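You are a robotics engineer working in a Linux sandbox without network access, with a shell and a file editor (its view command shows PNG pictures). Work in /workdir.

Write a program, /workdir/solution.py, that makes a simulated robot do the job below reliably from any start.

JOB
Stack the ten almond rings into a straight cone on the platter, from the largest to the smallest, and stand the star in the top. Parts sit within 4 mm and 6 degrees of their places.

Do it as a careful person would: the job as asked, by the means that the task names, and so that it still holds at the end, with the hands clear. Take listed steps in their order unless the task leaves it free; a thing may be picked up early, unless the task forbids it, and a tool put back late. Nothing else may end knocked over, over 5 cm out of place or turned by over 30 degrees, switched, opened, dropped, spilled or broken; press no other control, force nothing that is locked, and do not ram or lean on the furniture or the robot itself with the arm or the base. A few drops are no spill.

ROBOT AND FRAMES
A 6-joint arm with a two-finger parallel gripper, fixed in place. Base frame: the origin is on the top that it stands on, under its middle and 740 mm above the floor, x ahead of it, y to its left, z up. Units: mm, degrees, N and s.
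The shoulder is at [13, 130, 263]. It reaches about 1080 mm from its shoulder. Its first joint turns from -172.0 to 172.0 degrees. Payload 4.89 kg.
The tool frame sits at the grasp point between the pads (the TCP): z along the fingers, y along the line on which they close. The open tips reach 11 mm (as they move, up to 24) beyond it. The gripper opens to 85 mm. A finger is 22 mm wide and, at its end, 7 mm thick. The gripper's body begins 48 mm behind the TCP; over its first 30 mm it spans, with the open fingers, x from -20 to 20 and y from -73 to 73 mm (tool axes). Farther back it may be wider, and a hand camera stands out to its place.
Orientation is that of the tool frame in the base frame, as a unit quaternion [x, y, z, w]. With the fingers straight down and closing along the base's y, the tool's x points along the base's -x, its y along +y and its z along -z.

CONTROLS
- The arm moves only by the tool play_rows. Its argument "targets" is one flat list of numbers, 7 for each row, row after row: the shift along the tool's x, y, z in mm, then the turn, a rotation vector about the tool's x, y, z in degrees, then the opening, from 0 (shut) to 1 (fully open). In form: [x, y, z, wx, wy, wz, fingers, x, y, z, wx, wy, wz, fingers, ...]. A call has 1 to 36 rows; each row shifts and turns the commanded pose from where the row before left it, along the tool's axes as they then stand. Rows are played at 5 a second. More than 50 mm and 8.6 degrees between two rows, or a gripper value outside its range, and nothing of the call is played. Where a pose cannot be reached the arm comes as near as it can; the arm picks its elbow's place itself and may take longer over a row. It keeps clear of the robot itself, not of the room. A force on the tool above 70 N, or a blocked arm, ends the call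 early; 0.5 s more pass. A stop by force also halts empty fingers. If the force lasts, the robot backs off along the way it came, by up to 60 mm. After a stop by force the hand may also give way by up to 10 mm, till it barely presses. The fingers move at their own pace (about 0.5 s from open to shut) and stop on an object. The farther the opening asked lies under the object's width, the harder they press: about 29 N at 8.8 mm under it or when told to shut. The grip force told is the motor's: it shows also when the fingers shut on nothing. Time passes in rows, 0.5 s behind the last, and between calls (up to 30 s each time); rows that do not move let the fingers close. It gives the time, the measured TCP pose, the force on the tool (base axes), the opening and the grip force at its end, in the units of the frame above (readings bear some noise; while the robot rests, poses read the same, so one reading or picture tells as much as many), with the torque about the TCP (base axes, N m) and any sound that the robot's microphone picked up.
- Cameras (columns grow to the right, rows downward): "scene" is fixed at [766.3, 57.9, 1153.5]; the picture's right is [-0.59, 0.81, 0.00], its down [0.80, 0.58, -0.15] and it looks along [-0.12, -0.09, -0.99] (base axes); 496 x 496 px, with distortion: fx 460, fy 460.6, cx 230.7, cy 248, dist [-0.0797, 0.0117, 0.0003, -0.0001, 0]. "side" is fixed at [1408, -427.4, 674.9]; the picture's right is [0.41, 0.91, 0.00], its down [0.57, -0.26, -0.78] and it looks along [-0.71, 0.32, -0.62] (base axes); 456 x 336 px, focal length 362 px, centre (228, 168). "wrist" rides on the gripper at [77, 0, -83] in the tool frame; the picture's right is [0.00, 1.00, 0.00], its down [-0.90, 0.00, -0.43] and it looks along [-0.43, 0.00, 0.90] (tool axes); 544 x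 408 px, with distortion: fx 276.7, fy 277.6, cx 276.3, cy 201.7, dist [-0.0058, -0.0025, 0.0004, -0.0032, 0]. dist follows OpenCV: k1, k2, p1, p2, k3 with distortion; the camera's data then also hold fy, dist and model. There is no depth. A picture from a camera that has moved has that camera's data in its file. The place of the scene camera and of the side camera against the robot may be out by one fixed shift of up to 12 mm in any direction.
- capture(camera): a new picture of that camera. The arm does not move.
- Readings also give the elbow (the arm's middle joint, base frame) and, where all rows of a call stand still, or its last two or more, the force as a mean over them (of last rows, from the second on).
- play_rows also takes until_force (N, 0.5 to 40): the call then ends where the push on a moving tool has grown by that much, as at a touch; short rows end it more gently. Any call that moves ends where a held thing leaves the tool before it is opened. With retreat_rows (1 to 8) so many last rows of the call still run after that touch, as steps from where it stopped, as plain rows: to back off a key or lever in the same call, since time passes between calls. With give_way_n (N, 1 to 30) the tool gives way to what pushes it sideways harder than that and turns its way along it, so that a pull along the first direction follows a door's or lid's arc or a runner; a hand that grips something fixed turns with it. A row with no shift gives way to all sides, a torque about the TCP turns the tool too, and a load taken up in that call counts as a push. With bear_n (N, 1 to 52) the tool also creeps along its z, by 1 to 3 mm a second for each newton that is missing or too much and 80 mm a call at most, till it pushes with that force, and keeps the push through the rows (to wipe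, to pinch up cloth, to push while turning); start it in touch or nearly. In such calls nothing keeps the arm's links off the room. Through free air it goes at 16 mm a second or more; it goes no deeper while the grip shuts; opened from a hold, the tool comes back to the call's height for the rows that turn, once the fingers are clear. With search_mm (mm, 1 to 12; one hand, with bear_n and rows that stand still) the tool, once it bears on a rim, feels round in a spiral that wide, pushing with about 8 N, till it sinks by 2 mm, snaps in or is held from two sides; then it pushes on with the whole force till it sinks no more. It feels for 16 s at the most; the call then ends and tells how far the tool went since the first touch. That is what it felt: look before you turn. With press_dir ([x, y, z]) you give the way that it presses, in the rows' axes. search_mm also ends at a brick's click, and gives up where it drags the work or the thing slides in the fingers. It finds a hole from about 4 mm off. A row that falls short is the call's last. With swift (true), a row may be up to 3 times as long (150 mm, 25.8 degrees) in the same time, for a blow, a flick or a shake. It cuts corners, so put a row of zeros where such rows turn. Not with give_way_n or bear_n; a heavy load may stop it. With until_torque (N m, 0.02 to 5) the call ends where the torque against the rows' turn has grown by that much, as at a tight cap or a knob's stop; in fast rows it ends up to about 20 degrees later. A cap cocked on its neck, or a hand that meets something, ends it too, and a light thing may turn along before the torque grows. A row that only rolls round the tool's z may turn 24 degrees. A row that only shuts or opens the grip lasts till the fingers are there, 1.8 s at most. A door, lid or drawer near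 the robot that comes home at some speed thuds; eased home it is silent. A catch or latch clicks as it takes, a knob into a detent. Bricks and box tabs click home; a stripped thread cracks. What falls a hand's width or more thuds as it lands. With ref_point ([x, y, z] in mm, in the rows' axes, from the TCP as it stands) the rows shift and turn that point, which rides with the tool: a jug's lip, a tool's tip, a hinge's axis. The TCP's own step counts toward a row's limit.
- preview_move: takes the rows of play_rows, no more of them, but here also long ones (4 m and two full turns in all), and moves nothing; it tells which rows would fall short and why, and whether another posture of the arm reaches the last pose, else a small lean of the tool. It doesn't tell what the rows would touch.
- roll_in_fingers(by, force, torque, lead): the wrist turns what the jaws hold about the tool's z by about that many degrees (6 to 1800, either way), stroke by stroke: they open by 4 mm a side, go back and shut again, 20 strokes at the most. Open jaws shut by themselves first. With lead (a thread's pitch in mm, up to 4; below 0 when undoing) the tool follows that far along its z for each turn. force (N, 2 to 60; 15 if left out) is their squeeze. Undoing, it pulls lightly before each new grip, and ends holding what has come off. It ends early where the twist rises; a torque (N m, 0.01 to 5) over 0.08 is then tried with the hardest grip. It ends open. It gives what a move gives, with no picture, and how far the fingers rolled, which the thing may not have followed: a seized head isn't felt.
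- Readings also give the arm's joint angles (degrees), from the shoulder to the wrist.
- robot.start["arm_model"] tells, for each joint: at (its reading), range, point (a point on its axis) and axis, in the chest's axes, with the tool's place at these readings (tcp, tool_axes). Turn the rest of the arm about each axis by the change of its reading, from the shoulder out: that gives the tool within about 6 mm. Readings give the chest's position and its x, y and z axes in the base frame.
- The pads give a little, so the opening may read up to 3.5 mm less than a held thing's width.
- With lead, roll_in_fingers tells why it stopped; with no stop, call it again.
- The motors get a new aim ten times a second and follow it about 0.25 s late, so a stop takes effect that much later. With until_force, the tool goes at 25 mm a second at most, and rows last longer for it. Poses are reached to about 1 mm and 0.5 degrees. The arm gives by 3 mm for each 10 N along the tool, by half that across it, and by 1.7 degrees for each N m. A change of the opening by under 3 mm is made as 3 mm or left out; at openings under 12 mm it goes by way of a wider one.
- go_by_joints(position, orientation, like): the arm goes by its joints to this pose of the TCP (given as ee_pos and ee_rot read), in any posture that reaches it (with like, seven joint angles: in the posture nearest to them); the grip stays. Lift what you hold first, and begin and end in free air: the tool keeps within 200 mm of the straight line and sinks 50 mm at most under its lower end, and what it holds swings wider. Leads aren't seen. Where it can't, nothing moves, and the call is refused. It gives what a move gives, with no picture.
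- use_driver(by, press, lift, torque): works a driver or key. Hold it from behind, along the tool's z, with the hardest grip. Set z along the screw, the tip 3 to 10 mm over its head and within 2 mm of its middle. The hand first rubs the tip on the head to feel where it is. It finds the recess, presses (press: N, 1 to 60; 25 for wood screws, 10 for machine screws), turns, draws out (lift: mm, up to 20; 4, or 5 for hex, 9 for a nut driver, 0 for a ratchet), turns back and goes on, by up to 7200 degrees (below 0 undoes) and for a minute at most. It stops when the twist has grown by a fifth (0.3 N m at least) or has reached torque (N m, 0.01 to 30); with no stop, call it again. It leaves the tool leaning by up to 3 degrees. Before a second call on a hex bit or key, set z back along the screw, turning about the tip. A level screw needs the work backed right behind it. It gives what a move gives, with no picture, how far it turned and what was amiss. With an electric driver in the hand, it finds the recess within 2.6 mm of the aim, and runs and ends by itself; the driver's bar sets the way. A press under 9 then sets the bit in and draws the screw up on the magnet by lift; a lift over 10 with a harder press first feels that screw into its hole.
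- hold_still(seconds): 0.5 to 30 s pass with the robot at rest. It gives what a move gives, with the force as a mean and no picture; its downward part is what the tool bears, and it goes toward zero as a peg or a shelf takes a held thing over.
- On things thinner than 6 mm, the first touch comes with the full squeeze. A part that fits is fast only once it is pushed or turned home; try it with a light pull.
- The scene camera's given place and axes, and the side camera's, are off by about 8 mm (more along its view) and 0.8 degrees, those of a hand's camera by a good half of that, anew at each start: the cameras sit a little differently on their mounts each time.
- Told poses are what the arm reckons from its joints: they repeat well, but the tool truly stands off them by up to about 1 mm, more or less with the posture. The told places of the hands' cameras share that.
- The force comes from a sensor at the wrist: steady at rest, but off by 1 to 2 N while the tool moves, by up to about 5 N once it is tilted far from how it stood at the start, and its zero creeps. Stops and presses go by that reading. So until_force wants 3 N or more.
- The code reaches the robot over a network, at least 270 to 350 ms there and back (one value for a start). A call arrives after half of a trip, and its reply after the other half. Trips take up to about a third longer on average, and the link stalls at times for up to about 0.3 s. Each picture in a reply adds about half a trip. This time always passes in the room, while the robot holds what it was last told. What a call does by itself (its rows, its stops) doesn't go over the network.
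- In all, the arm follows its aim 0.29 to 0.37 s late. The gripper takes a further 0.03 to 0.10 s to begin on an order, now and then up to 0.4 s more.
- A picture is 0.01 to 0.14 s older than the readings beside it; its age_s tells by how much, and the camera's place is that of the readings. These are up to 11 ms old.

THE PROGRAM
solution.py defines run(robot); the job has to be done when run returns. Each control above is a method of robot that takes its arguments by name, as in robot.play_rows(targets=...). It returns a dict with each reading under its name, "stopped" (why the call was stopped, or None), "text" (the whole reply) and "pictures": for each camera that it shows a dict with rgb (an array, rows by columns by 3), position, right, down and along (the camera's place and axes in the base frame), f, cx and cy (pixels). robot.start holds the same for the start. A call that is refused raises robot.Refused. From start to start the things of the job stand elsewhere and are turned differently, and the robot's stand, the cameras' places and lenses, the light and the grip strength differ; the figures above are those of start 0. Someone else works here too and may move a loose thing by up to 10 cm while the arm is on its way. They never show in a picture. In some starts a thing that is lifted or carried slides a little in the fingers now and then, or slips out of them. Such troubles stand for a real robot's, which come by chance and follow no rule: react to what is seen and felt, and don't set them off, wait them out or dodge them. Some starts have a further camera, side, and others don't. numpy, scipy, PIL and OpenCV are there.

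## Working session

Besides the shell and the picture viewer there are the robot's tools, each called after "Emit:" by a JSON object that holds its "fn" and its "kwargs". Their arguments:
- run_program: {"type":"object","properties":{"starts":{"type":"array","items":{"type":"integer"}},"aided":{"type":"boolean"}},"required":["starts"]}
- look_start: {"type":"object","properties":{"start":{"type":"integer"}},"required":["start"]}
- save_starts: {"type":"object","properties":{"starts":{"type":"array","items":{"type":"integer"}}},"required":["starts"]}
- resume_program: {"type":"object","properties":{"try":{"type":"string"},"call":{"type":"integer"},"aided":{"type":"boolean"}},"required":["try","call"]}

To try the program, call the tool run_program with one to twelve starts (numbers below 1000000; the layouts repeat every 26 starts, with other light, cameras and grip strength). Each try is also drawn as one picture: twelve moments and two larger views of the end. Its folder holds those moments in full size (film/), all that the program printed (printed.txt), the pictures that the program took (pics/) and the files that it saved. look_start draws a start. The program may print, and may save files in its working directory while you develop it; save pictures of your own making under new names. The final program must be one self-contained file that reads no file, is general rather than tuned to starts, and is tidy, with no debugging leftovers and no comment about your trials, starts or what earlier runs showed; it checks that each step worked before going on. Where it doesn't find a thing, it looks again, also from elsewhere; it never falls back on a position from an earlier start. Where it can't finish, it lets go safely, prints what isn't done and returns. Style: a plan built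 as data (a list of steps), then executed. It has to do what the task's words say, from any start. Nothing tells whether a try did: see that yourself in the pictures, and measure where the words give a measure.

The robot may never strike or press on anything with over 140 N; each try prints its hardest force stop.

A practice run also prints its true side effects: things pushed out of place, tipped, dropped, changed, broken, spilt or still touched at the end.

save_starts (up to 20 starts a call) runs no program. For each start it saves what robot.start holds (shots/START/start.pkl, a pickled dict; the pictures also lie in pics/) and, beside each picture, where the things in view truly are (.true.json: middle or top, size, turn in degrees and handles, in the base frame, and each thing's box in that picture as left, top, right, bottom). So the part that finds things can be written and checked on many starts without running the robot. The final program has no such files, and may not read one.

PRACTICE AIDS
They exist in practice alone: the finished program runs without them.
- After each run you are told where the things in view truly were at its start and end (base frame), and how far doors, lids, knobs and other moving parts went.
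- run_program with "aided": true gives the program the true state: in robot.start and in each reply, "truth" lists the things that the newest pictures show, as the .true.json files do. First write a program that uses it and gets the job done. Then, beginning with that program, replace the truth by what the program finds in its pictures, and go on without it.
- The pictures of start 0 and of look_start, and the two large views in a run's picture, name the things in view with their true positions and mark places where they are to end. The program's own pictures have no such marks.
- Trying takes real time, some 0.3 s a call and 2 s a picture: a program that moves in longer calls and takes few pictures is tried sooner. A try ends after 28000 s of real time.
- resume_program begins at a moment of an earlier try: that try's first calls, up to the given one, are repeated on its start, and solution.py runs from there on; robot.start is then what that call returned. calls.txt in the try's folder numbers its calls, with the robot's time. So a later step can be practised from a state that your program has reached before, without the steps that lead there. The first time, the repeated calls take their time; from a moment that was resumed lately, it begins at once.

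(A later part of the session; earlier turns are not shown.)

View /workdir/w/o.png

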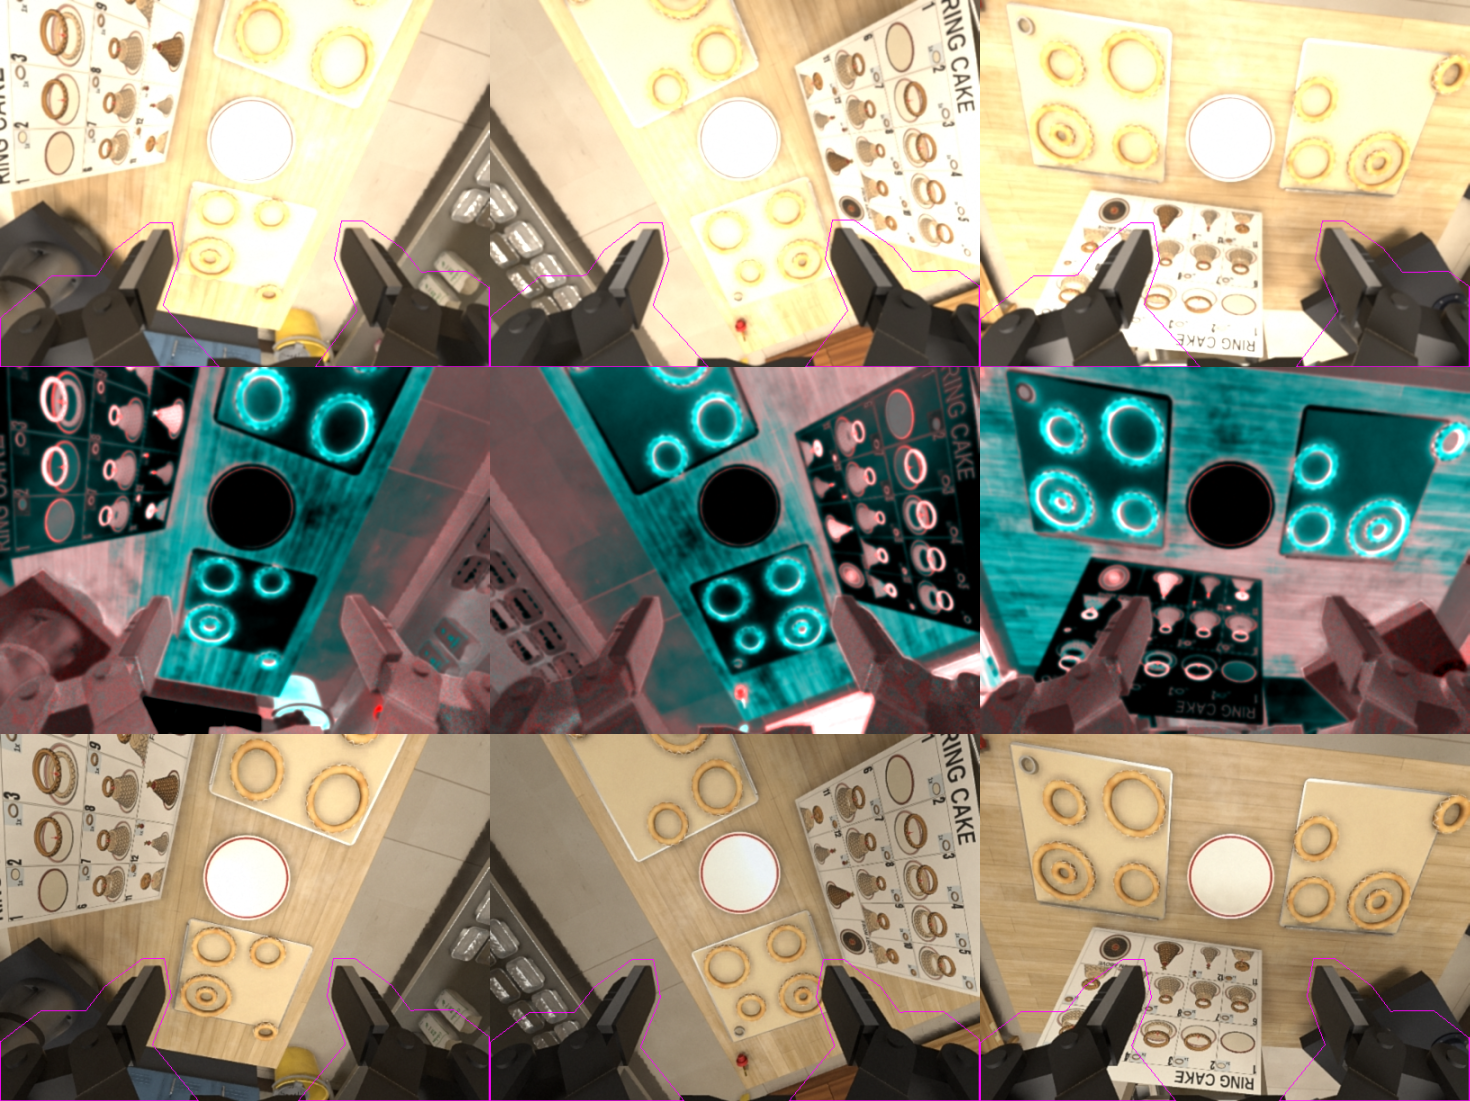

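```bash
cd /workdir/w && wc -l parts/*.py && cat parts/00_head.py parts/10_view.py
```

```text
  145 parts/00_head.py
  152 parts/10_view.py
  355 parts/20_find.py
  131 parts/30_room.py
  158 parts/40_arm.py
  104 parts/50_grasp.py
  515 parts/60_job.py
 1560 total
"""Stack ten almond rings into a cone on the platter and stand the star in its top.

The hand camera, calibrated on the platter's red band, finds the parts and measures each one
just before it is gripped, in the fingers, and after it is set down.
Lengths are in mm, angles in degrees, and places in the robot's base frame.
"""
import itertools
from collections import namedtuple
from contextlib import suppress

import cv2
import numpy as np
from scipy.ndimage import gaussian_filter, gaussian_filter1d
from scipy.optimize import least_squares, minimize
from scipy.spatial.transform import Rotation

# The parts.
DIAMETERS = list(range(142, 51, -10))
WALL, RING_HEIGHT = 15.0, 13.0
SHEET_TOP, RING_REST = 4.0, 10.5
PLATTER_RADIUS, PLATTER_FLOOR, PLATTER_RIM = 95.0, 8.0, 15.0
RIM_RADIUS, BAND_RADIUS, BAND_HEIGHT = 96.5, 89.3, 12.4
CARD_WIDTH, CARD_HEIGHT = 420.0, 265.0
CARD_FRONT, CARD_TOP = -96.0, 55.0
CARD_CORNERS = ((-CARD_WIDTH / 2, CARD_FRONT, 0), (CARD_WIDTH / 2, CARD_FRONT, 0),
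                (CARD_WIDTH / 2, CARD_TOP, CARD_HEIGHT), (-CARD_WIDTH / 2, CARD_TOP, CARD_HEIGHT))
TABLE_LENGTH, TABLE_DEPTH = 1200.0, 800.0
RACK_SIDES, RACK_FRONT = (-205.0, 280.0), 432.0
PEG_RADIUS, PEG_LENGTH = 9.5, 12.0
COLLAR_RADIUS, COLLAR_MIDDLE, COLLAR_TOP = 17.0, 16.3, 20.7
STAR_MIDDLE, STAR_RADIUS, STAR_NOTCH, STAR_THICKNESS = 43.5, 21.0, 9.4, 4.3
BEVEL = 0.6
TOPPER = "topper"

# The robot.
SHOULDER, POLE = np.array([60.0, 0.0, 263.0]), np.array([-210.0, 15.0])
UPPER_ARM, FOREARM, WRIST_LINK, WRIST_OFFSET, TOOL_LENGTH = 425.0, 392.0, 100.0, 134.0, 242.1
CAMERA, SIGHT_SLANT = np.array([77.0, 0.0, -83.0]), 16.0
FULL_OPENING, FINGER_WIDTH = 85.0, 22.0
OWN_MARGIN, ARM_MARGIN, TRAVEL_MARGIN = 32.0, 25.0, 15.0

# The way of working.
TABLE_PLACES = ((500, 0), (550, -50), (550, 50), (850, 0))
SEARCH_PLACES = ((370, 0), (370, 180), (0, 0), (640, 0), (640, 180), (400, -50), (400, -130), (400, 50), (400, 130))
CARD_SIGHTS = (((-120, 560, 15), (-50, 520, 20), (20, 600, 5), (80, 520, 15), (140, 560, 15)),
               ((150, 620, 20), (90, 640, 5), (30, 560, 20), (-30, 640, 10), (-90, 580, 20), (-150, 620, 10)))
CLOSE_SIGHTS = ((130, 240, 15), (70, 330, 35), (20, 420, 0), (-20, 220, 10), (-70, 300, 35), (-130, 280, 5))
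RING_SLACK, TOPPER_SLACK = (6, 6, 2, 2, 2, 0), (4, 4, 4, 6, 6, 6)
SURE = (0.6, 0.45)
SEATING_LEANS, MOVING_LEANS = (0, 5, 10, 15, 20), (0, 7, 14, 21, 28, 35, 42, 50)
SQUEEZE, SQUEEZE_SPAN, FIRMER = 13.0, 3.5, 4.0
SEATED, ASTRAY, LEVEL = 2.2, 3.4, 5.0
CONE_CHECKS = (112, 82, 52, TOPPER)
ATTEMPTS = 8

UP = np.array([0.0, 0.0, 1.0])

Pose = namedtuple("Pose", "p R")


class Trouble(Exception):
    """A step did not go as it should."""


class NoWay(Trouble):
    """The arm has no free way to where it should go."""


# ---------------------------------------------------------------- geometry

def unit(v):
    return v / np.linalg.norm(v, axis=-1, keepdims=True)


def turn(axis, degrees):
    return Rotation.from_rotvec(np.radians(degrees) * np.asarray(axis, float)).as_matrix()


def heading(degrees):
    a = np.radians(degrees)
    return np.stack([np.cos(a), np.sin(a), np.zeros_like(a)], -1)


def bearing(v):
    return float(np.degrees(np.arctan2(v[1], v[0])))


def angle_between(a, b):
    return float(np.degrees(np.arctan2(np.linalg.norm(np.cross(a, b)), a @ b)))


def swing(a, b):
    """The shortest turn that takes direction a to direction b."""
    axis = np.cross(a, b)
    size = np.linalg.norm(axis)
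    return np.eye(3) if size < 1e-9 else turn(axis / size, angle_between(a, b))


def tilt_of(pose):
    return angle_between(pose.R[:, 2], UP)


def apart(a, b):
    """Horizontal distance."""
    return float(np.hypot(a[0] - b[0], a[1] - b[1]))


def at_height(p, z):
    return np.array([p[0], p[1], z], float)


def compose(a, b):
    return Pose(a.p + a.R @ b.p, a.R @ b.R)


def inverse(a):
    return Pose(-a.R.T @ a.p, a.R.T)


def shifted(pose, by):
    return Pose(pose.p + by, pose.R)


def raised(pose, by):
    return shifted(pose, by * UP)


def nudged(pose, by, frame):
    """The pose turned about a frame's origin by the rotation vector by[3:] and shifted by by[:3], in its axes."""
    return compose(compose(frame, Pose(by[:3], turn(by[3:], 1))), compose(inverse(frame), pose))


def hand_axes(yaw, pitch=0.0):
    """Fingers down with the camera behind them as seen along yaw; pitch leans them towards it."""
    return turn(UP, yaw) @ np.diag([-1.0, 1.0, -1.0]) @ turn([0, 1, 0], pitch)


def tip_reach(opening):
    """How far the fingertips stand beyond the TCP at this opening."""
    return np.sqrt(57.15 ** 2 - (opening / 2 - 5.7) ** 2) - 33.0


def box_corners(xs, ys, zs):
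    return np.array(list(itertools.product(xs, ys, zs)), float)


# ---------------------------------------------------------------- pictures

class View:
    """A picture, its camera, and colour ratios that do not change with light and shade.

    Its contrast is the share of the ratios' usual steps that is left where much of it is blown out.
    """

    def __init__(self, picture):
        self.lens = picture
        self.rgb = cv2.GaussianBlur(np.asarray(picture["rgb"], np.float32), (0, 0), 0.7)
        logs = np.log(self.rgb + 6.0)
        self.warm = logs[..., 0] - logs[..., 2]
        self.red = logs[..., 0] - logs[..., 1]
        self.yellow = logs[..., 1] - logs[..., 2]
        self.light = logs.mean(-1)
        damped = np.log(self.rgb + 0.35 * np.percentile(self.rgb[..., 0], 80))
        self.crust = damped[..., 0] - damped[..., 2]
        self.shade = -cv2.morphologyEx(self.light, cv2.MORPH_OPEN, np.ones((5, 5)))
        axes = np.array([picture["right"], picture["down"], picture["along"]], float).T
        self.told = Pose(np.array(picture["position"], float), Rotation.from_matrix(axes).as_matrix())
        self.pose = self.told
        self.hand = None
        self.clear = np.ones(self.warm.shape, np.float32)
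        self.contrast = max(0.3, 1 - 2 * (self.rgb[..., 0] > 252).mean())

    def correct(self, fix):
        """Apply the hand camera's mounting error: a shift and a turn in its own axes."""
        self.pose = compose(self.told, Pose(fix[:3], turn(fix[3:], 1)))

    def mask_hand(self, hand, opening):
        """Leave out the part of a hand camera's picture that the fingers fill."""
        self.hand = hand
        half, tip = opening / 2, tip_reach(opening)
        for side in (-1, 1):
            pad = box_corners((-12, 12), (side * (half - 1.5), side * (half + 9)), (tip + 1.5, tip - 40))
            back = box_corners((-12, 12), (side * (half + 17),), (tip - 18, tip - 40))
            knuckle = box_corners((-19, 19), (side * (half - 1.5), side * (half + 26)), (tip - 38,))
            root = box_corners((-21, 21), (0, side * 76), (-66,))
            for part in (np.vstack([pad, back]), np.vstack([knuckle, root])):
                pixels = self.project(hand.p + part @ hand.R.T)
                cv2.fillConvexPoly(self.clear, cv2.convexHull(np.round(pixels).astype(np.int32)), 0.0)

    def project(self, points):
        local = (points - self.pose.p) @ self.pose.R
        depth = np.maximum(local[..., 2], 1e-3)
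        x, y = np.clip(local[..., 0] / depth, -3, 3), np.clip(local[..., 1] / depth, -3, 3)
        k1, k2, p1, p2, k3 = self.lens.get("dist", np.zeros(5))
        r2 = np.minimum(x * x + y * y, 2.0)
        radial = 1 + r2 * (k1 + r2 * (k2 + r2 * k3))
        u = x * radial + 2 * p1 * x * y + p2 * (r2 + 2 * x * x)
        v = y * radial + 2 * p2 * x * y + p1 * (r2 + 2 * y * y)
        f = self.lens["f"]
        return np.stack([f * u + self.lens["cx"], self.lens.get("fy", f) * v + self.lens["cy"]], -1)

    def on_plane(self, pixels, z):
        """Where the rays through these pixels meet the level plane at height z."""
        f = self.lens["f"]
        matrix = np.array([[f, 0, self.lens["cx"]], [0, self.lens.get("fy", f), self.lens["cy"]], [0, 0, 1]])
        pixels = np.asarray(pixels, float).reshape(-1, 1, 2)
        flat = cv2.undistortPoints(pixels, matrix, np.array(self.lens.get("dist", np.zeros(5)), float))[:, 0]
        rays = np.column_stack([flat, np.ones(len(flat))]) @ self.pose.R.T
        return self.pose.p + rays * ((z - self.pose.p[2]) / np.minimum(rays[:, 2], -1e-3))[:, None]

    def sample(self, image, pixels):
        grid = np.ascontiguousarray(pixels.reshape((-1, 1, 2) if pixels.ndim == 2 else pixels.shape), np.float32)
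        values = cv2.remap(image, grid, None, cv2.INTER_LINEAR, borderMode=cv2.BORDER_CONSTANT)
        return values.reshape(pixels.shape[:-1] + image.shape[2:])

    def sees(self, pixels):
        return self.sample(self.clear, pixels) > 0.99

    def pixels_per_mm(self, point):
        return self.lens["f"] / max((point - self.pose.p) @ self.pose.R[:, 2], 1.0)


class Plan:
    """A picture redrawn as seen from straight above, on a square grid at height z."""

    def __init__(self, view, middle, reach, z, step):
        ticks = np.arange(-reach, reach + step / 2, step)
        x, y = np.meshgrid(middle[0] + ticks, middle[1] + ticks)
        self.points = np.stack([x, y, np.full_like(x, z)], -1)
        self.view, self.step = view, step
        self.pixels = view.project(self.points)
        self.seen = view.sees(self.pixels).astype(np.float32)

    def circle_means(self, image, radius, width, sectors):
        """For each cell, the image's mean on each sector of a circle round it (NaN if unseen)."""
        size = int((radius + width) / self.step) + 2
        x, y = np.meshgrid(*[np.arange(-size, size + 1) * self.step] * 2)
        band = np.clip((width / 2 - abs(np.hypot(x, y) - radius)) / self.step + 0.5, 0, 1)
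        sector = np.floor(np.arctan2(y, x) / (2 * np.pi) * sectors) % sectors
        values = self.view.sample(image, self.pixels) * self.seen
        means = []
        for k in range(sectors):
            kernel = (band * (sector == k)).astype(np.float32)
            kernel /= kernel.sum()
            total, share = (cv2.filter2D(m, -1, kernel, borderType=cv2.BORDER_CONSTANT) for m in (values, self.seen))
            means.append(np.where(share > 0.6, total / np.maximum(share, 0.6), np.nan))
        return np.array(means)

    def peaks(self, score, least, spacing):
        """The score's local maxima above least, as (score, place), best first."""
        score = score.astype(np.float32)
        size = 2 * int(spacing / self.step) + 1
        top = (score >= cv2.dilate(score, np.ones((size, size), np.uint8))) & (score > least)
        return sorted(zip(score[top].tolist(), self.points[top]), key=lambda peak: -peak[0])


Trace = namedtuple("Trace", "view index pixels normals tried")


def trace(view, image, points, along, inward, reach, least, ridge=0.0):
    """Look across a model's outline, up to reach mm, for a rise of the image towards its inside.

    With ridge (a width in mm) it looks for a bright line instead.
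    """
    pixels = view.project(points)
    tangents = view.project(points + 0.5 * along) - pixels
    normals = unit(tangents[:, ::-1] * [1, -1] + 1e-9)
    normals *= np.sign(((view.project(points + 0.5 * inward) - pixels) * normals).sum(1))[:, None]
    scale = view.pixels_per_mm(points.mean(0))
    span = max(reach * scale, 1.5)
    blur = max(ridge * scale / 3, 0.8)
    steps = np.arange(-span - 3 * blur, span + 3 * blur + 0.25, 0.5)
    lines = pixels[:, None] + steps[:, None] * normals[:, None]
    profile = view.sample(image, lines)
    if ridge:
        response = (gaussian_filter1d(profile, 2 * blur, mode="nearest")
                    - gaussian_filter1d(profile, 5 * blur, mode="nearest"))
    else:
        response = gaussian_filter1d(profile, 2 * blur, order=1, mode="nearest") * 7 * blur
    best = np.argmax(response * (abs(steps) <= span) * (1 - 0.4 * (steps / span) ** 2), 1).clip(1, len(steps) - 2)
    rows = np.arange(len(points))
    before, peak, after = (response[rows, best + k] for k in (-1, 0, 1))
    offset = steps[best] + 0.25 * ((before - after) / np.minimum(before - 2 * peak + after, -1e-6)).clip(-2, 2)
    tried = view.sees(lines)[:, abs(steps) <= span + 1].all(1)
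    found = np.flatnonzero(tried & (peak > least * view.contrast) & (abs(offset) < span))
    return Trace(view, found, (pixels + offset[:, None] * normals)[found], normals[found], int(tried.sum()))


def misses(found, points):
    """By how many pixels the model's points miss the traced outline."""
    return ((found.view.project(points[found.index]) - found.pixels) * found.normals).sum(1)


def softened(errors, scale=0.7):
    """Residuals whose squares make a Cauchy loss, so that stray edges count for little."""
    return np.sign(errors) * scale * np.sqrt(np.log1p((errors / scale) ** 2))
```

```bash
cd /workdir/w && cat parts/20_find.py
```

```text
# ---------------------------------------------------------------- finding the parts

Fit = namedtuple("Fit", "pose support seen")

ROUND = heading(np.arange(0, 360, 4.0))
ROUND_ALONG = np.cross(UP, ROUND)


def fit_outline(views, outline, guess, slack, reaches, frame=None, tolerance=1.3):
    """Move a pose till a model's outline lies on the edges in the views.

    outline(view, pose) gives groups of (image, points, along, inward, least, ridge) in the
    model's axes.  slack tells how far the pose may be off the guess, in each of the six ways of
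    the frame.  The support is the share of the visible outline that ends within the tolerance
    (in pixels) of an edge.
    """
    frame = frame or Pose(guess.p, np.eye(3))
    slack = np.asarray(slack, float)
    free = slack > 0
    change = np.zeros(6)

    def pose_at(values):
        change[free] = values
        return nudged(guess, change, frame)

    def errors(pose):
        return np.concatenate([misses(found, pose.p + points @ pose.R.T) for found, points in traces] + [[]])

    values, pose, traces = change[free], guess, []
    for reach in reaches:
        traces = [(trace(view, image, pose.p + points @ pose.R.T, along @ pose.R.T, inward @ pose.R.T,
                         reach, least, ridge), points)
                  for view in views for image, points, along, inward, least, ridge in outline(view, pose)
                  if len(points)]
        if sum(len(found.index) for found, _ in traces) < 12:
            return Fit(guess, 0.0, 0.0)
        scale = max(0.7, 0.25 * reach)
        values = least_squares(lambda v: np.concatenate([softened(errors(pose_at(v)), scale), v / slack[free]]),
                               values, max_nfev=12).x
        pose = pose_at(values)
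    tried = sum(found.tried for found, _ in traces)
    return Fit(pose, float((abs(errors(pose)) < tolerance).sum() / tried), tried / sum(len(points) for _, points in traces))


def sector_score(contrast, enough, least_seen):
    """Mean of the sectors' contrasts, each capped at enough, as a share of that."""
    seen = np.isfinite(contrast)
    total = np.clip(np.nan_to_num(contrast), -enough, enough).sum(0) / enough
    return total / np.maximum(seen.sum(0), least_seen * len(contrast))


def band_outline(view, _pose=None):
    return [(view.red, BAND_RADIUS * ROUND + BAND_HEIGHT * UP, ROUND_ALONG, -ROUND, 0.04, 5.0)]


def rim_outline(view, _pose=None):
    """The platter's edge against the wood: less exact than the band, but plain from afar in any light."""
    china = -cv2.morphologyEx(view.yellow, cv2.MORPH_OPEN, np.ones((3, 3)))
    return [(china, RIM_RADIUS * ROUND + BAND_HEIGHT * UP, ROUND_ALONG, -ROUND, 0.05, 0)]


def find_platter(view, middle, reach):
    """The pose of a white disc of the platter's size, or None."""
    plan = Plan(view, middle, reach + PLATTER_RADIUS + 20, BAND_HEIGHT, 3.0)
    table, china = (plan.circle_means(view.yellow, RIM_RADIUS + k, 6, 12) for k in (8, -12))
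    for _, place in plan.peaks(sector_score(table - china, 0.15, 0.8), 0.65, 40)[:1]:
        guess = Pose(at_height(place, 0), np.eye(3))
        fit = fit_outline([view], rim_outline, guess, (20, 20, 0, 0, 0, 0), (16, 10, 7), tolerance=2.2)
        if fit.support > 0.6:
            return fit.pose
    return None


def calibrate(views, platter, outline):
    """The hand camera's mounting error, the platter's pose, and each view's misfit in pixels."""
    groups = [outline(view)[0] for view in views]
    circle = platter.p + groups[0][1]
    slack = np.array([8, 8, 8, 1, 1, 1, 50, 50, 1])

    def errors(values):
        for view in views:
            view.correct(values[:6])
        return [misses(found, circle + values[6:]) for found in traces]

    values = np.zeros(9)
    for reach in (22, 14, 8, 4, 3):
        traces = [trace(view, image, circle + values[6:], along, inward, reach, least, ridge)
                  for view, (image, _, along, inward, least, ridge) in zip(views, groups)]
        values = least_squares(lambda v: np.concatenate([softened(np.concatenate(errors(v)), reach / 4), v / slack]),
                               values).x
        errors(values)
    misfits = [np.median(abs(e)) if len(e) > 0.6 * max(found.tried, 30) else np.inf
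               for e, found in zip(errors(values), traces)]
    return values[:6], shifted(platter, values[6:]), np.array(misfits)


def border_of(corners):
    """Points round a flat quadrangle, the border's direction at each, and the way in."""
    sides = np.roll(corners, -1, 0) - corners
    shares = np.linspace(0.06, 0.94, 10)
    points = (corners[:, None] + shares[:, None] * sides[:, None]).reshape(-1, 3)
    return points, np.repeat(unit(sides), 10, 0), np.repeat(unit(np.roll(sides, -1, 0)), 10, 0)


def table_outline(view, _pose=None):
    """The table's top, with x along it and y towards its back."""
    corners = np.array([[-1, -1, 0], [1, -1, 0], [1, 1, 0], [-1, 1, 0]]) * [TABLE_LENGTH / 2, TABLE_DEPTH / 2, 0]
    return [(2.5 * view.yellow, *border_of(corners), 0.15, 0)]


def card_outline(view, _pose=None):
    """The instruction card's leaning face."""
    paper = cv2.morphologyEx(view.light - 2 * view.warm, cv2.MORPH_CLOSE, np.ones((7, 7)))
    return [(paper, *border_of(np.array(CARD_CORNERS, float)), 0.15, 0)]


def find_flat(views, outline, origin, offsets, yaws):
    """The pose of the table or the card, or None; it is sought at these turns and offsets from the origin."""
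    groups = [outline(view)[0] for view in views]
    guesses = []
    for yaw in yaws:
        axes = turn(UP, yaw)
        middles = origin + offsets @ axes.T
        score = 0.0
        for view, (image, points, _, inward, _, _) in zip(views, groups):
            inner, outer = (view.project(middles[:, None] + (points + k * inward)[::2] @ axes.T) for k in (14, -14))
            contrast = view.sample(image, inner) - view.sample(image, outer)
            score += (np.clip(contrast / 0.4, -1, 1) * view.sees(inner) * view.sees(outer)).sum(1)
        guesses.append((score.max(), Pose(middles[score.argmax()], axes)))
    fits = [fit_outline(views, outline, guess, (20, 20, 0, 0, 0, 5), (22, 14, 8, 6))
            for _, guess in sorted(guesses, key=lambda guess: -guess[0])[:4]]
    best = max(fits, key=lambda fit: fit.support * fit.seen)
    dbg("flat", best)  # DBG
    return best.pose if best.support > 0.4 else None


def find_card(views, platter):
    """The card stands near the platter and faces it."""
    offsets = box_corners(range(-195, 196, 15), range(150, 420, 15), (0,))
    return find_flat(views, card_outline, platter.p, offsets, range(0, 360, 5))


def find_table(views, platter, card):
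    """The table runs about as the card does, with the platter not far from its middle."""
    offsets = box_corners(sorted(range(-150, 151, 15), key=abs), range(-60, 300, 15), (0,))
    return find_flat(views, table_outline, platter.p, offsets, bearing(card.R[:, 0]) + np.arange(-30, 31, 2))


def ring_outline(diameter, hole_only=False):
    """A ring's outer and inner silhouette, which depend on where it is seen from."""
    tube = (diameter - WALL) / 2 * ROUND - 1.3 * UP

    def outline(view, pose):
        sight = pose.R.T @ (view.pose.p - pose.p) - tube
        out = unit(sight[:, 2:] * ROUND - (sight * ROUND).sum(1)[:, None] * UP) * np.sign(sight[:, 2:])
        hole = (view.crust, tube - 8.0 * out, ROUND_ALONG, out, 0.075, 0)
        rim = (view.crust, tube + (6.9 + 2.6 * out[:, 2:] ** 2) * out, ROUND_ALONG, -out, 0.075, 0)
        return [hole] if hole_only else [hole, rim]
    return outline


def groove_outline(diameter):
    """The shaded lower edge of a stacked ring, on the side that faces the camera."""
    def outline(view, pose):
        near = ROUND @ unit((view.pose.p - pose.p) * [1, 1, 0]) > 0.6
        points = diameter / 2 * ROUND[near] - RING_HEIGHT / 2 * UP
        image = view.crust if diameter == DIAMETERS[0] else view.shade
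        return [(image, points, ROUND_ALONG[near], np.broadcast_to(UP, points.shape), 0.08, 0)]
    return outline


def squashed(outline, hand, share):
    """The outline of a soft part that the fingers have shortened by a share along their closing line."""
    def in_grip(view, pose):
        grip = compose(inverse(pose), hand)
        closing = grip.R[:, 1]
        return [(image, points - share * np.outer((points - grip.p) @ closing, closing), *rest)
                for image, points, *rest in outline(view, pose)]
    return in_grip


def ring_candidates(view, middle, reach, diameters, z, least=0.45):
    """Places where a ring's colour forms a circle, as (score, diameter, place), best first."""
    plan = Plan(view, middle, reach + max(diameters) / 2 + 20, z, 2.5)
    sizes = {diameter + k for diameter in diameters for k in (-30, 0, 30)}
    means = {size: plan.circle_means(view.warm, (size - WALL) / 2, 6, 8) for size in sizes}
    found = []
    for diameter in diameters:
        contrast = means[diameter] - np.maximum(means[diameter - 30], means[diameter + 30])
        found += [(score, diameter, place) for score, place in plan.peaks(sector_score(contrast, 0.4, 0.7), least, 15)
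                  if apart(place, middle) < reach]
    return sorted(found, key=lambda candidate: -candidate[0])


def ring_shadow(view, diameter, pose, margin=0.0):
    """The pixels that a ring covers, from 0 to 1."""
    cover = np.zeros(view.clear.shape, np.uint8)
    tube = pose.p + (diameter - WALL) / 2 * ROUND[::2] @ pose.R.T
    if ((tube - view.pose.p) @ view.pose.R[:, 2]).min() > 50:
        width = round((WALL - 1 + 2 * margin) * view.pixels_per_mm(pose.p))
        cv2.polylines(cover, [np.round(16 * view.project(tube)).astype(np.int32)], True, 255, width, cv2.LINE_AA, 4)
    return cover * np.float32(1 / 255)


def stray_crust(view, room, crust):
    """Above zero where the rings' colour shows and nothing known explains it, below zero where it does not show."""
    baked = cv2.morphologyEx(view.crust, cv2.MORPH_CLOSE, np.ones((5, 5))) - crust + 0.1
    stray = np.clip(np.minimum(baked, view.warm - 1.7 * view.red + 0.2) / 0.05, -1, 1) * view.clear
    for part, pose in room.parts.items():
        if part != TOPPER:
            stray *= 1 - ring_shadow(view, part, pose, 2.5)
    border = room.card.p + border_of(np.array(CARD_CORNERS, float))[0] @ room.card.R.T
    border = border[(border - view.pose.p) @ view.pose.R[:, 2] > 20]
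    most = np.ones_like(stray)
    if len(border):
        cv2.fillConvexPoly(most, cv2.convexHull(np.round(view.project(border)).astype(np.int32)), 0.0)
    return np.minimum(stray, most)


def askew_ring_guesses(views, strays, diameter, middle, room, reach=170.0, step=5.0):
    """Poses, at any tilt, in which a ring's wall lies on stray crust in all views, the best first."""
    pad = int(diameter / 2 / step) + 1
    level, upright = (np.arange(low - pad * step, high + pad * step, step) for low, high in ((-reach, reach), (5, 170)))
    grid = np.stack(np.meshgrid(middle[0] + level, middle[1] + level, upright, indexing="ij"), -1)
    votes = np.zeros(grid.shape[:3], np.float32)
    for view, stray in zip(views, strays):
        pixels = view.project(grid).reshape(-1, len(upright), 2)
        votes += (view.sample(stray + 0.3 * view.clear, pixels).reshape(votes.shape) - 0.3) / len(views)
    likely = votes > -0.3
    votes[likely] -= room.distance(grid[likely]) < 0
    votes = gaussian_filter(votes - (grid[..., 2] < 0), 0.6)
    centres, guesses = grid[pad:-pad, pad:-pad, pad:-pad].reshape(-1, 3), []
    for tilt in range(0, 90, 14):
        for way in np.linspace(0, 360, 1 + round(23 * np.sin(np.radians(tilt))), endpoint=False):
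            axes = turn(heading(way), tilt)
            cells = np.round((diameter - WALL) / 2 * ROUND[::5] @ axes.T / step).astype(int)
            score = sum(votes[pad + i:i - pad, pad + j:j - pad, pad + k:k - pad] for i, j, k in cells)
            guesses.append((score.max(), Pose(centres[score.argmax()], axes)))
    return [guess for _, guess in sorted(guesses, key=lambda guess: -guess[0])]


def fit_askew_ring(views, diameter, middle, room, crust):
    """The pose of a ring that may lean or lie on something, by its silhouette in views from all round."""
    strays = [stray_crust(view, room, crust) for view in views]

    def covered(pose, images):
        """The images' sum over the ring's silhouettes, in square mm."""
        return sum(np.vdot(ring_shadow(view, diameter, pose), image) / view.pixels_per_mm(pose.p) ** 2
                   for view, image in zip(views, images))

    def cost(by, guess):
        pose = nudged(guess, np.append(by, 0), guess)
        tube = pose.p + (diameter - WALL) / 2 * ROUND[::5] @ pose.R.T
        sunk = np.maximum(5.5 - np.minimum(room.distance(tube), tube[:, 2]), 0)
        return 100 * sunk.mean() - covered(pose, strays)

    options = {"initial_simplex": np.vstack([np.zeros(5), np.diag([4, 4, 4, 8, 8])]), "xatol": 0.3, "fatol": 3}
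    guesses = askew_ring_guesses(views, strays, diameter, middle, room)[:4]
    guesses.append(Pose(at_height(room.platter.p, seat_height(diameter)), np.eye(3)))
    tries = [(minimize(cost, np.zeros(5), (guess,), "Nelder-Mead", options=options), guess) for guess in guesses]
    best, guess = min(tries, key=lambda attempt: attempt[0].fun)
    pose = nudged(guess, np.append(best.x, 0), guess)
    pose = Pose(pose.p, swing(UP, pose.R[:, 2] * np.sign(pose.R[2, 2])))
    seen = covered(pose, map(abs, strays)) + 1
    return Fit(pose, covered(pose, strays) / seen, seen / (covered(pose, map(np.ones_like, strays)) + 1))


def topper_parts():
    """The topper as convex parts (corner lists) with their colours; its z runs from peg to star."""
    circle = heading(np.arange(0, 360, 10.0))
    parts = [("red", np.vstack([circle * (radius - BEVEL) + z * UP for z in (low + BEVEL, high)]))
             for radius, low, high in ((PEG_RADIUS, 0, PEG_LENGTH), (COLLAR_RADIUS, PEG_LENGTH, COLLAR_TOP))]
    rim = heading(90 + 36.0 * np.arange(10))[:, [0, 2, 1]] * np.tile([STAR_RADIUS, STAR_NOTCH], 5)[:, None]
    half = np.array([0, STAR_THICKNESS / 2, 0])
    for k in range(0, 10, 2):
        kite = np.array([rim[k - 1], rim[k], rim[k + 1], -0.2 * rim[k]]) + STAR_MIDDLE * UP
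        parts.append(("gold", np.vstack([kite + half, kite - half])))
    return parts


def topper_outline(view, pose):
    """The topper's silhouette: the edges of each part's hull that no other part covers."""
    parts = topper_parts()
    pixels = [view.project(pose.p + corners @ pose.R.T).astype(np.float32) for _, corners in parts]
    hulls = [cv2.convexHull(flat, returnPoints=False).ravel() for flat in pixels]
    groups = {"red": [], "gold": []}
    for k, (colour, corners) in enumerate(parts):
        for a, b in zip(corners[hulls[k]], corners[np.roll(hulls[k], -1)]):
            count = max(1, int(np.linalg.norm(b - a) / 2))
            groups[colour] += [(k, *(a + (b - a) * (i + 0.5) / count), *unit(b - a), *unit(corners.mean(0) - (a + b) / 2))
                               for i in range(count)]
    outline = []
    for colour, image, least in (("red", view.red, 0.15), ("gold", view.yellow, 0.2)):
        rows = np.array(groups[colour])
        flat = view.project(pose.p + rows[:, 1:4] @ pose.R.T)
        open_air = np.ones(len(rows), bool)
        for k, hull in enumerate(hulls):
            corners = pixels[k][hull]
            edges = unit(np.roll(corners, -1, 0) - corners + 1e-6)
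            offsets = flat[:, None] - corners
            depth = (edges[:, 0] * offsets[..., 1] - edges[:, 1] * offsets[..., 0]).min(1)
            open_air &= (rows[:, 0] == k) | (depth < -1.0)
        rows = rows[open_air]
        outline.append((image, rows[:, 1:4], rows[:, 4:7], rows[:, 7:], least, 0))
    return outline


def topper_blobs(view):
    """The pixel middles (red, gold or None) of solid red patches, the largest first."""
    usable = (view.clear > 0) & (view.rgb[..., 0] > 35)
    red = usable & (view.red - view.yellow > 0.33) & (view.red > np.median(view.red) + 0.22)
    gold = usable & (view.yellow > np.median(view.yellow) + 0.55)
    count, labels, stats, middles = cv2.connectedComponentsWithStats(red.astype(np.uint8))
    blobs = []
    for k in range(1, count):
        scale = view.pixels_per_mm(view.on_plane(middles[k], PEG_LENGTH)[0])
        width, area = stats[k, 2:4].max() / scale, stats[k, 4] / scale ** 2
        if not (100 < area < 4000 and width < 85 and area > 0.15 * width ** 2):
            continue
        rows, columns = np.nonzero(gold)
        near = np.hypot(columns - middles[k][0], rows - middles[k][1]) < 60 * scale
        star = np.array([columns[near].mean(), rows[near].mean()]) if near.sum() > 25 * scale ** 2 else None
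        blobs.append((area, middles[k], star))
    return [blob[1:] for blob in sorted(blobs, key=lambda blob: -blob[0])]


def crossing(views, pixels):
    """The point nearest to the rays through one pixel of each view."""
    rays = [unit(view.on_plane(pixel, 0)[0] - view.pose.p) for view, pixel in zip(views, pixels)]
    across = [np.eye(3) - np.outer(ray, ray) for ray in rays]
    return np.linalg.solve(sum(across), sum(a @ view.pose.p for a, view in zip(across, views)))


def fit_topper(views, near):
    """The topper's pose, standing or lying, from two or more close views of it."""
    sightings = []
    for view in views:
        blobs = topper_blobs(view)
        if blobs:
            sightings.append((view, *min(blobs, key=lambda blob: np.linalg.norm(blob[0] - view.project(near)))))
    if len(sightings) < 2:
        return Fit(None, 0.0, 0.0)
    seen_by, reds, golds = zip(*sightings)
    collar = crossing(seen_by, reds)
    axes = [UP]
    if all(gold is not None for gold in golds):
        axes.append(unit(crossing(seen_by, golds) - collar))
    fits = []
    for axis, roll in itertools.product(axes, range(0, 180, 30)):
        guess = Pose(collar - (PEG_LENGTH + 2) * axis, swing(UP, axis) @ turn(UP, roll))
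        fits.append(fit_outline(views, topper_outline, guess, (8, 8, 8, 25, 25, 25), (8, 5, 3)))
    best = max(fits, key=lambda fit: fit.support)
    return fit_outline(views, topper_outline, best.pose, (8, 8, 8, 25, 25, 25), (3, 2, 1.5))
```

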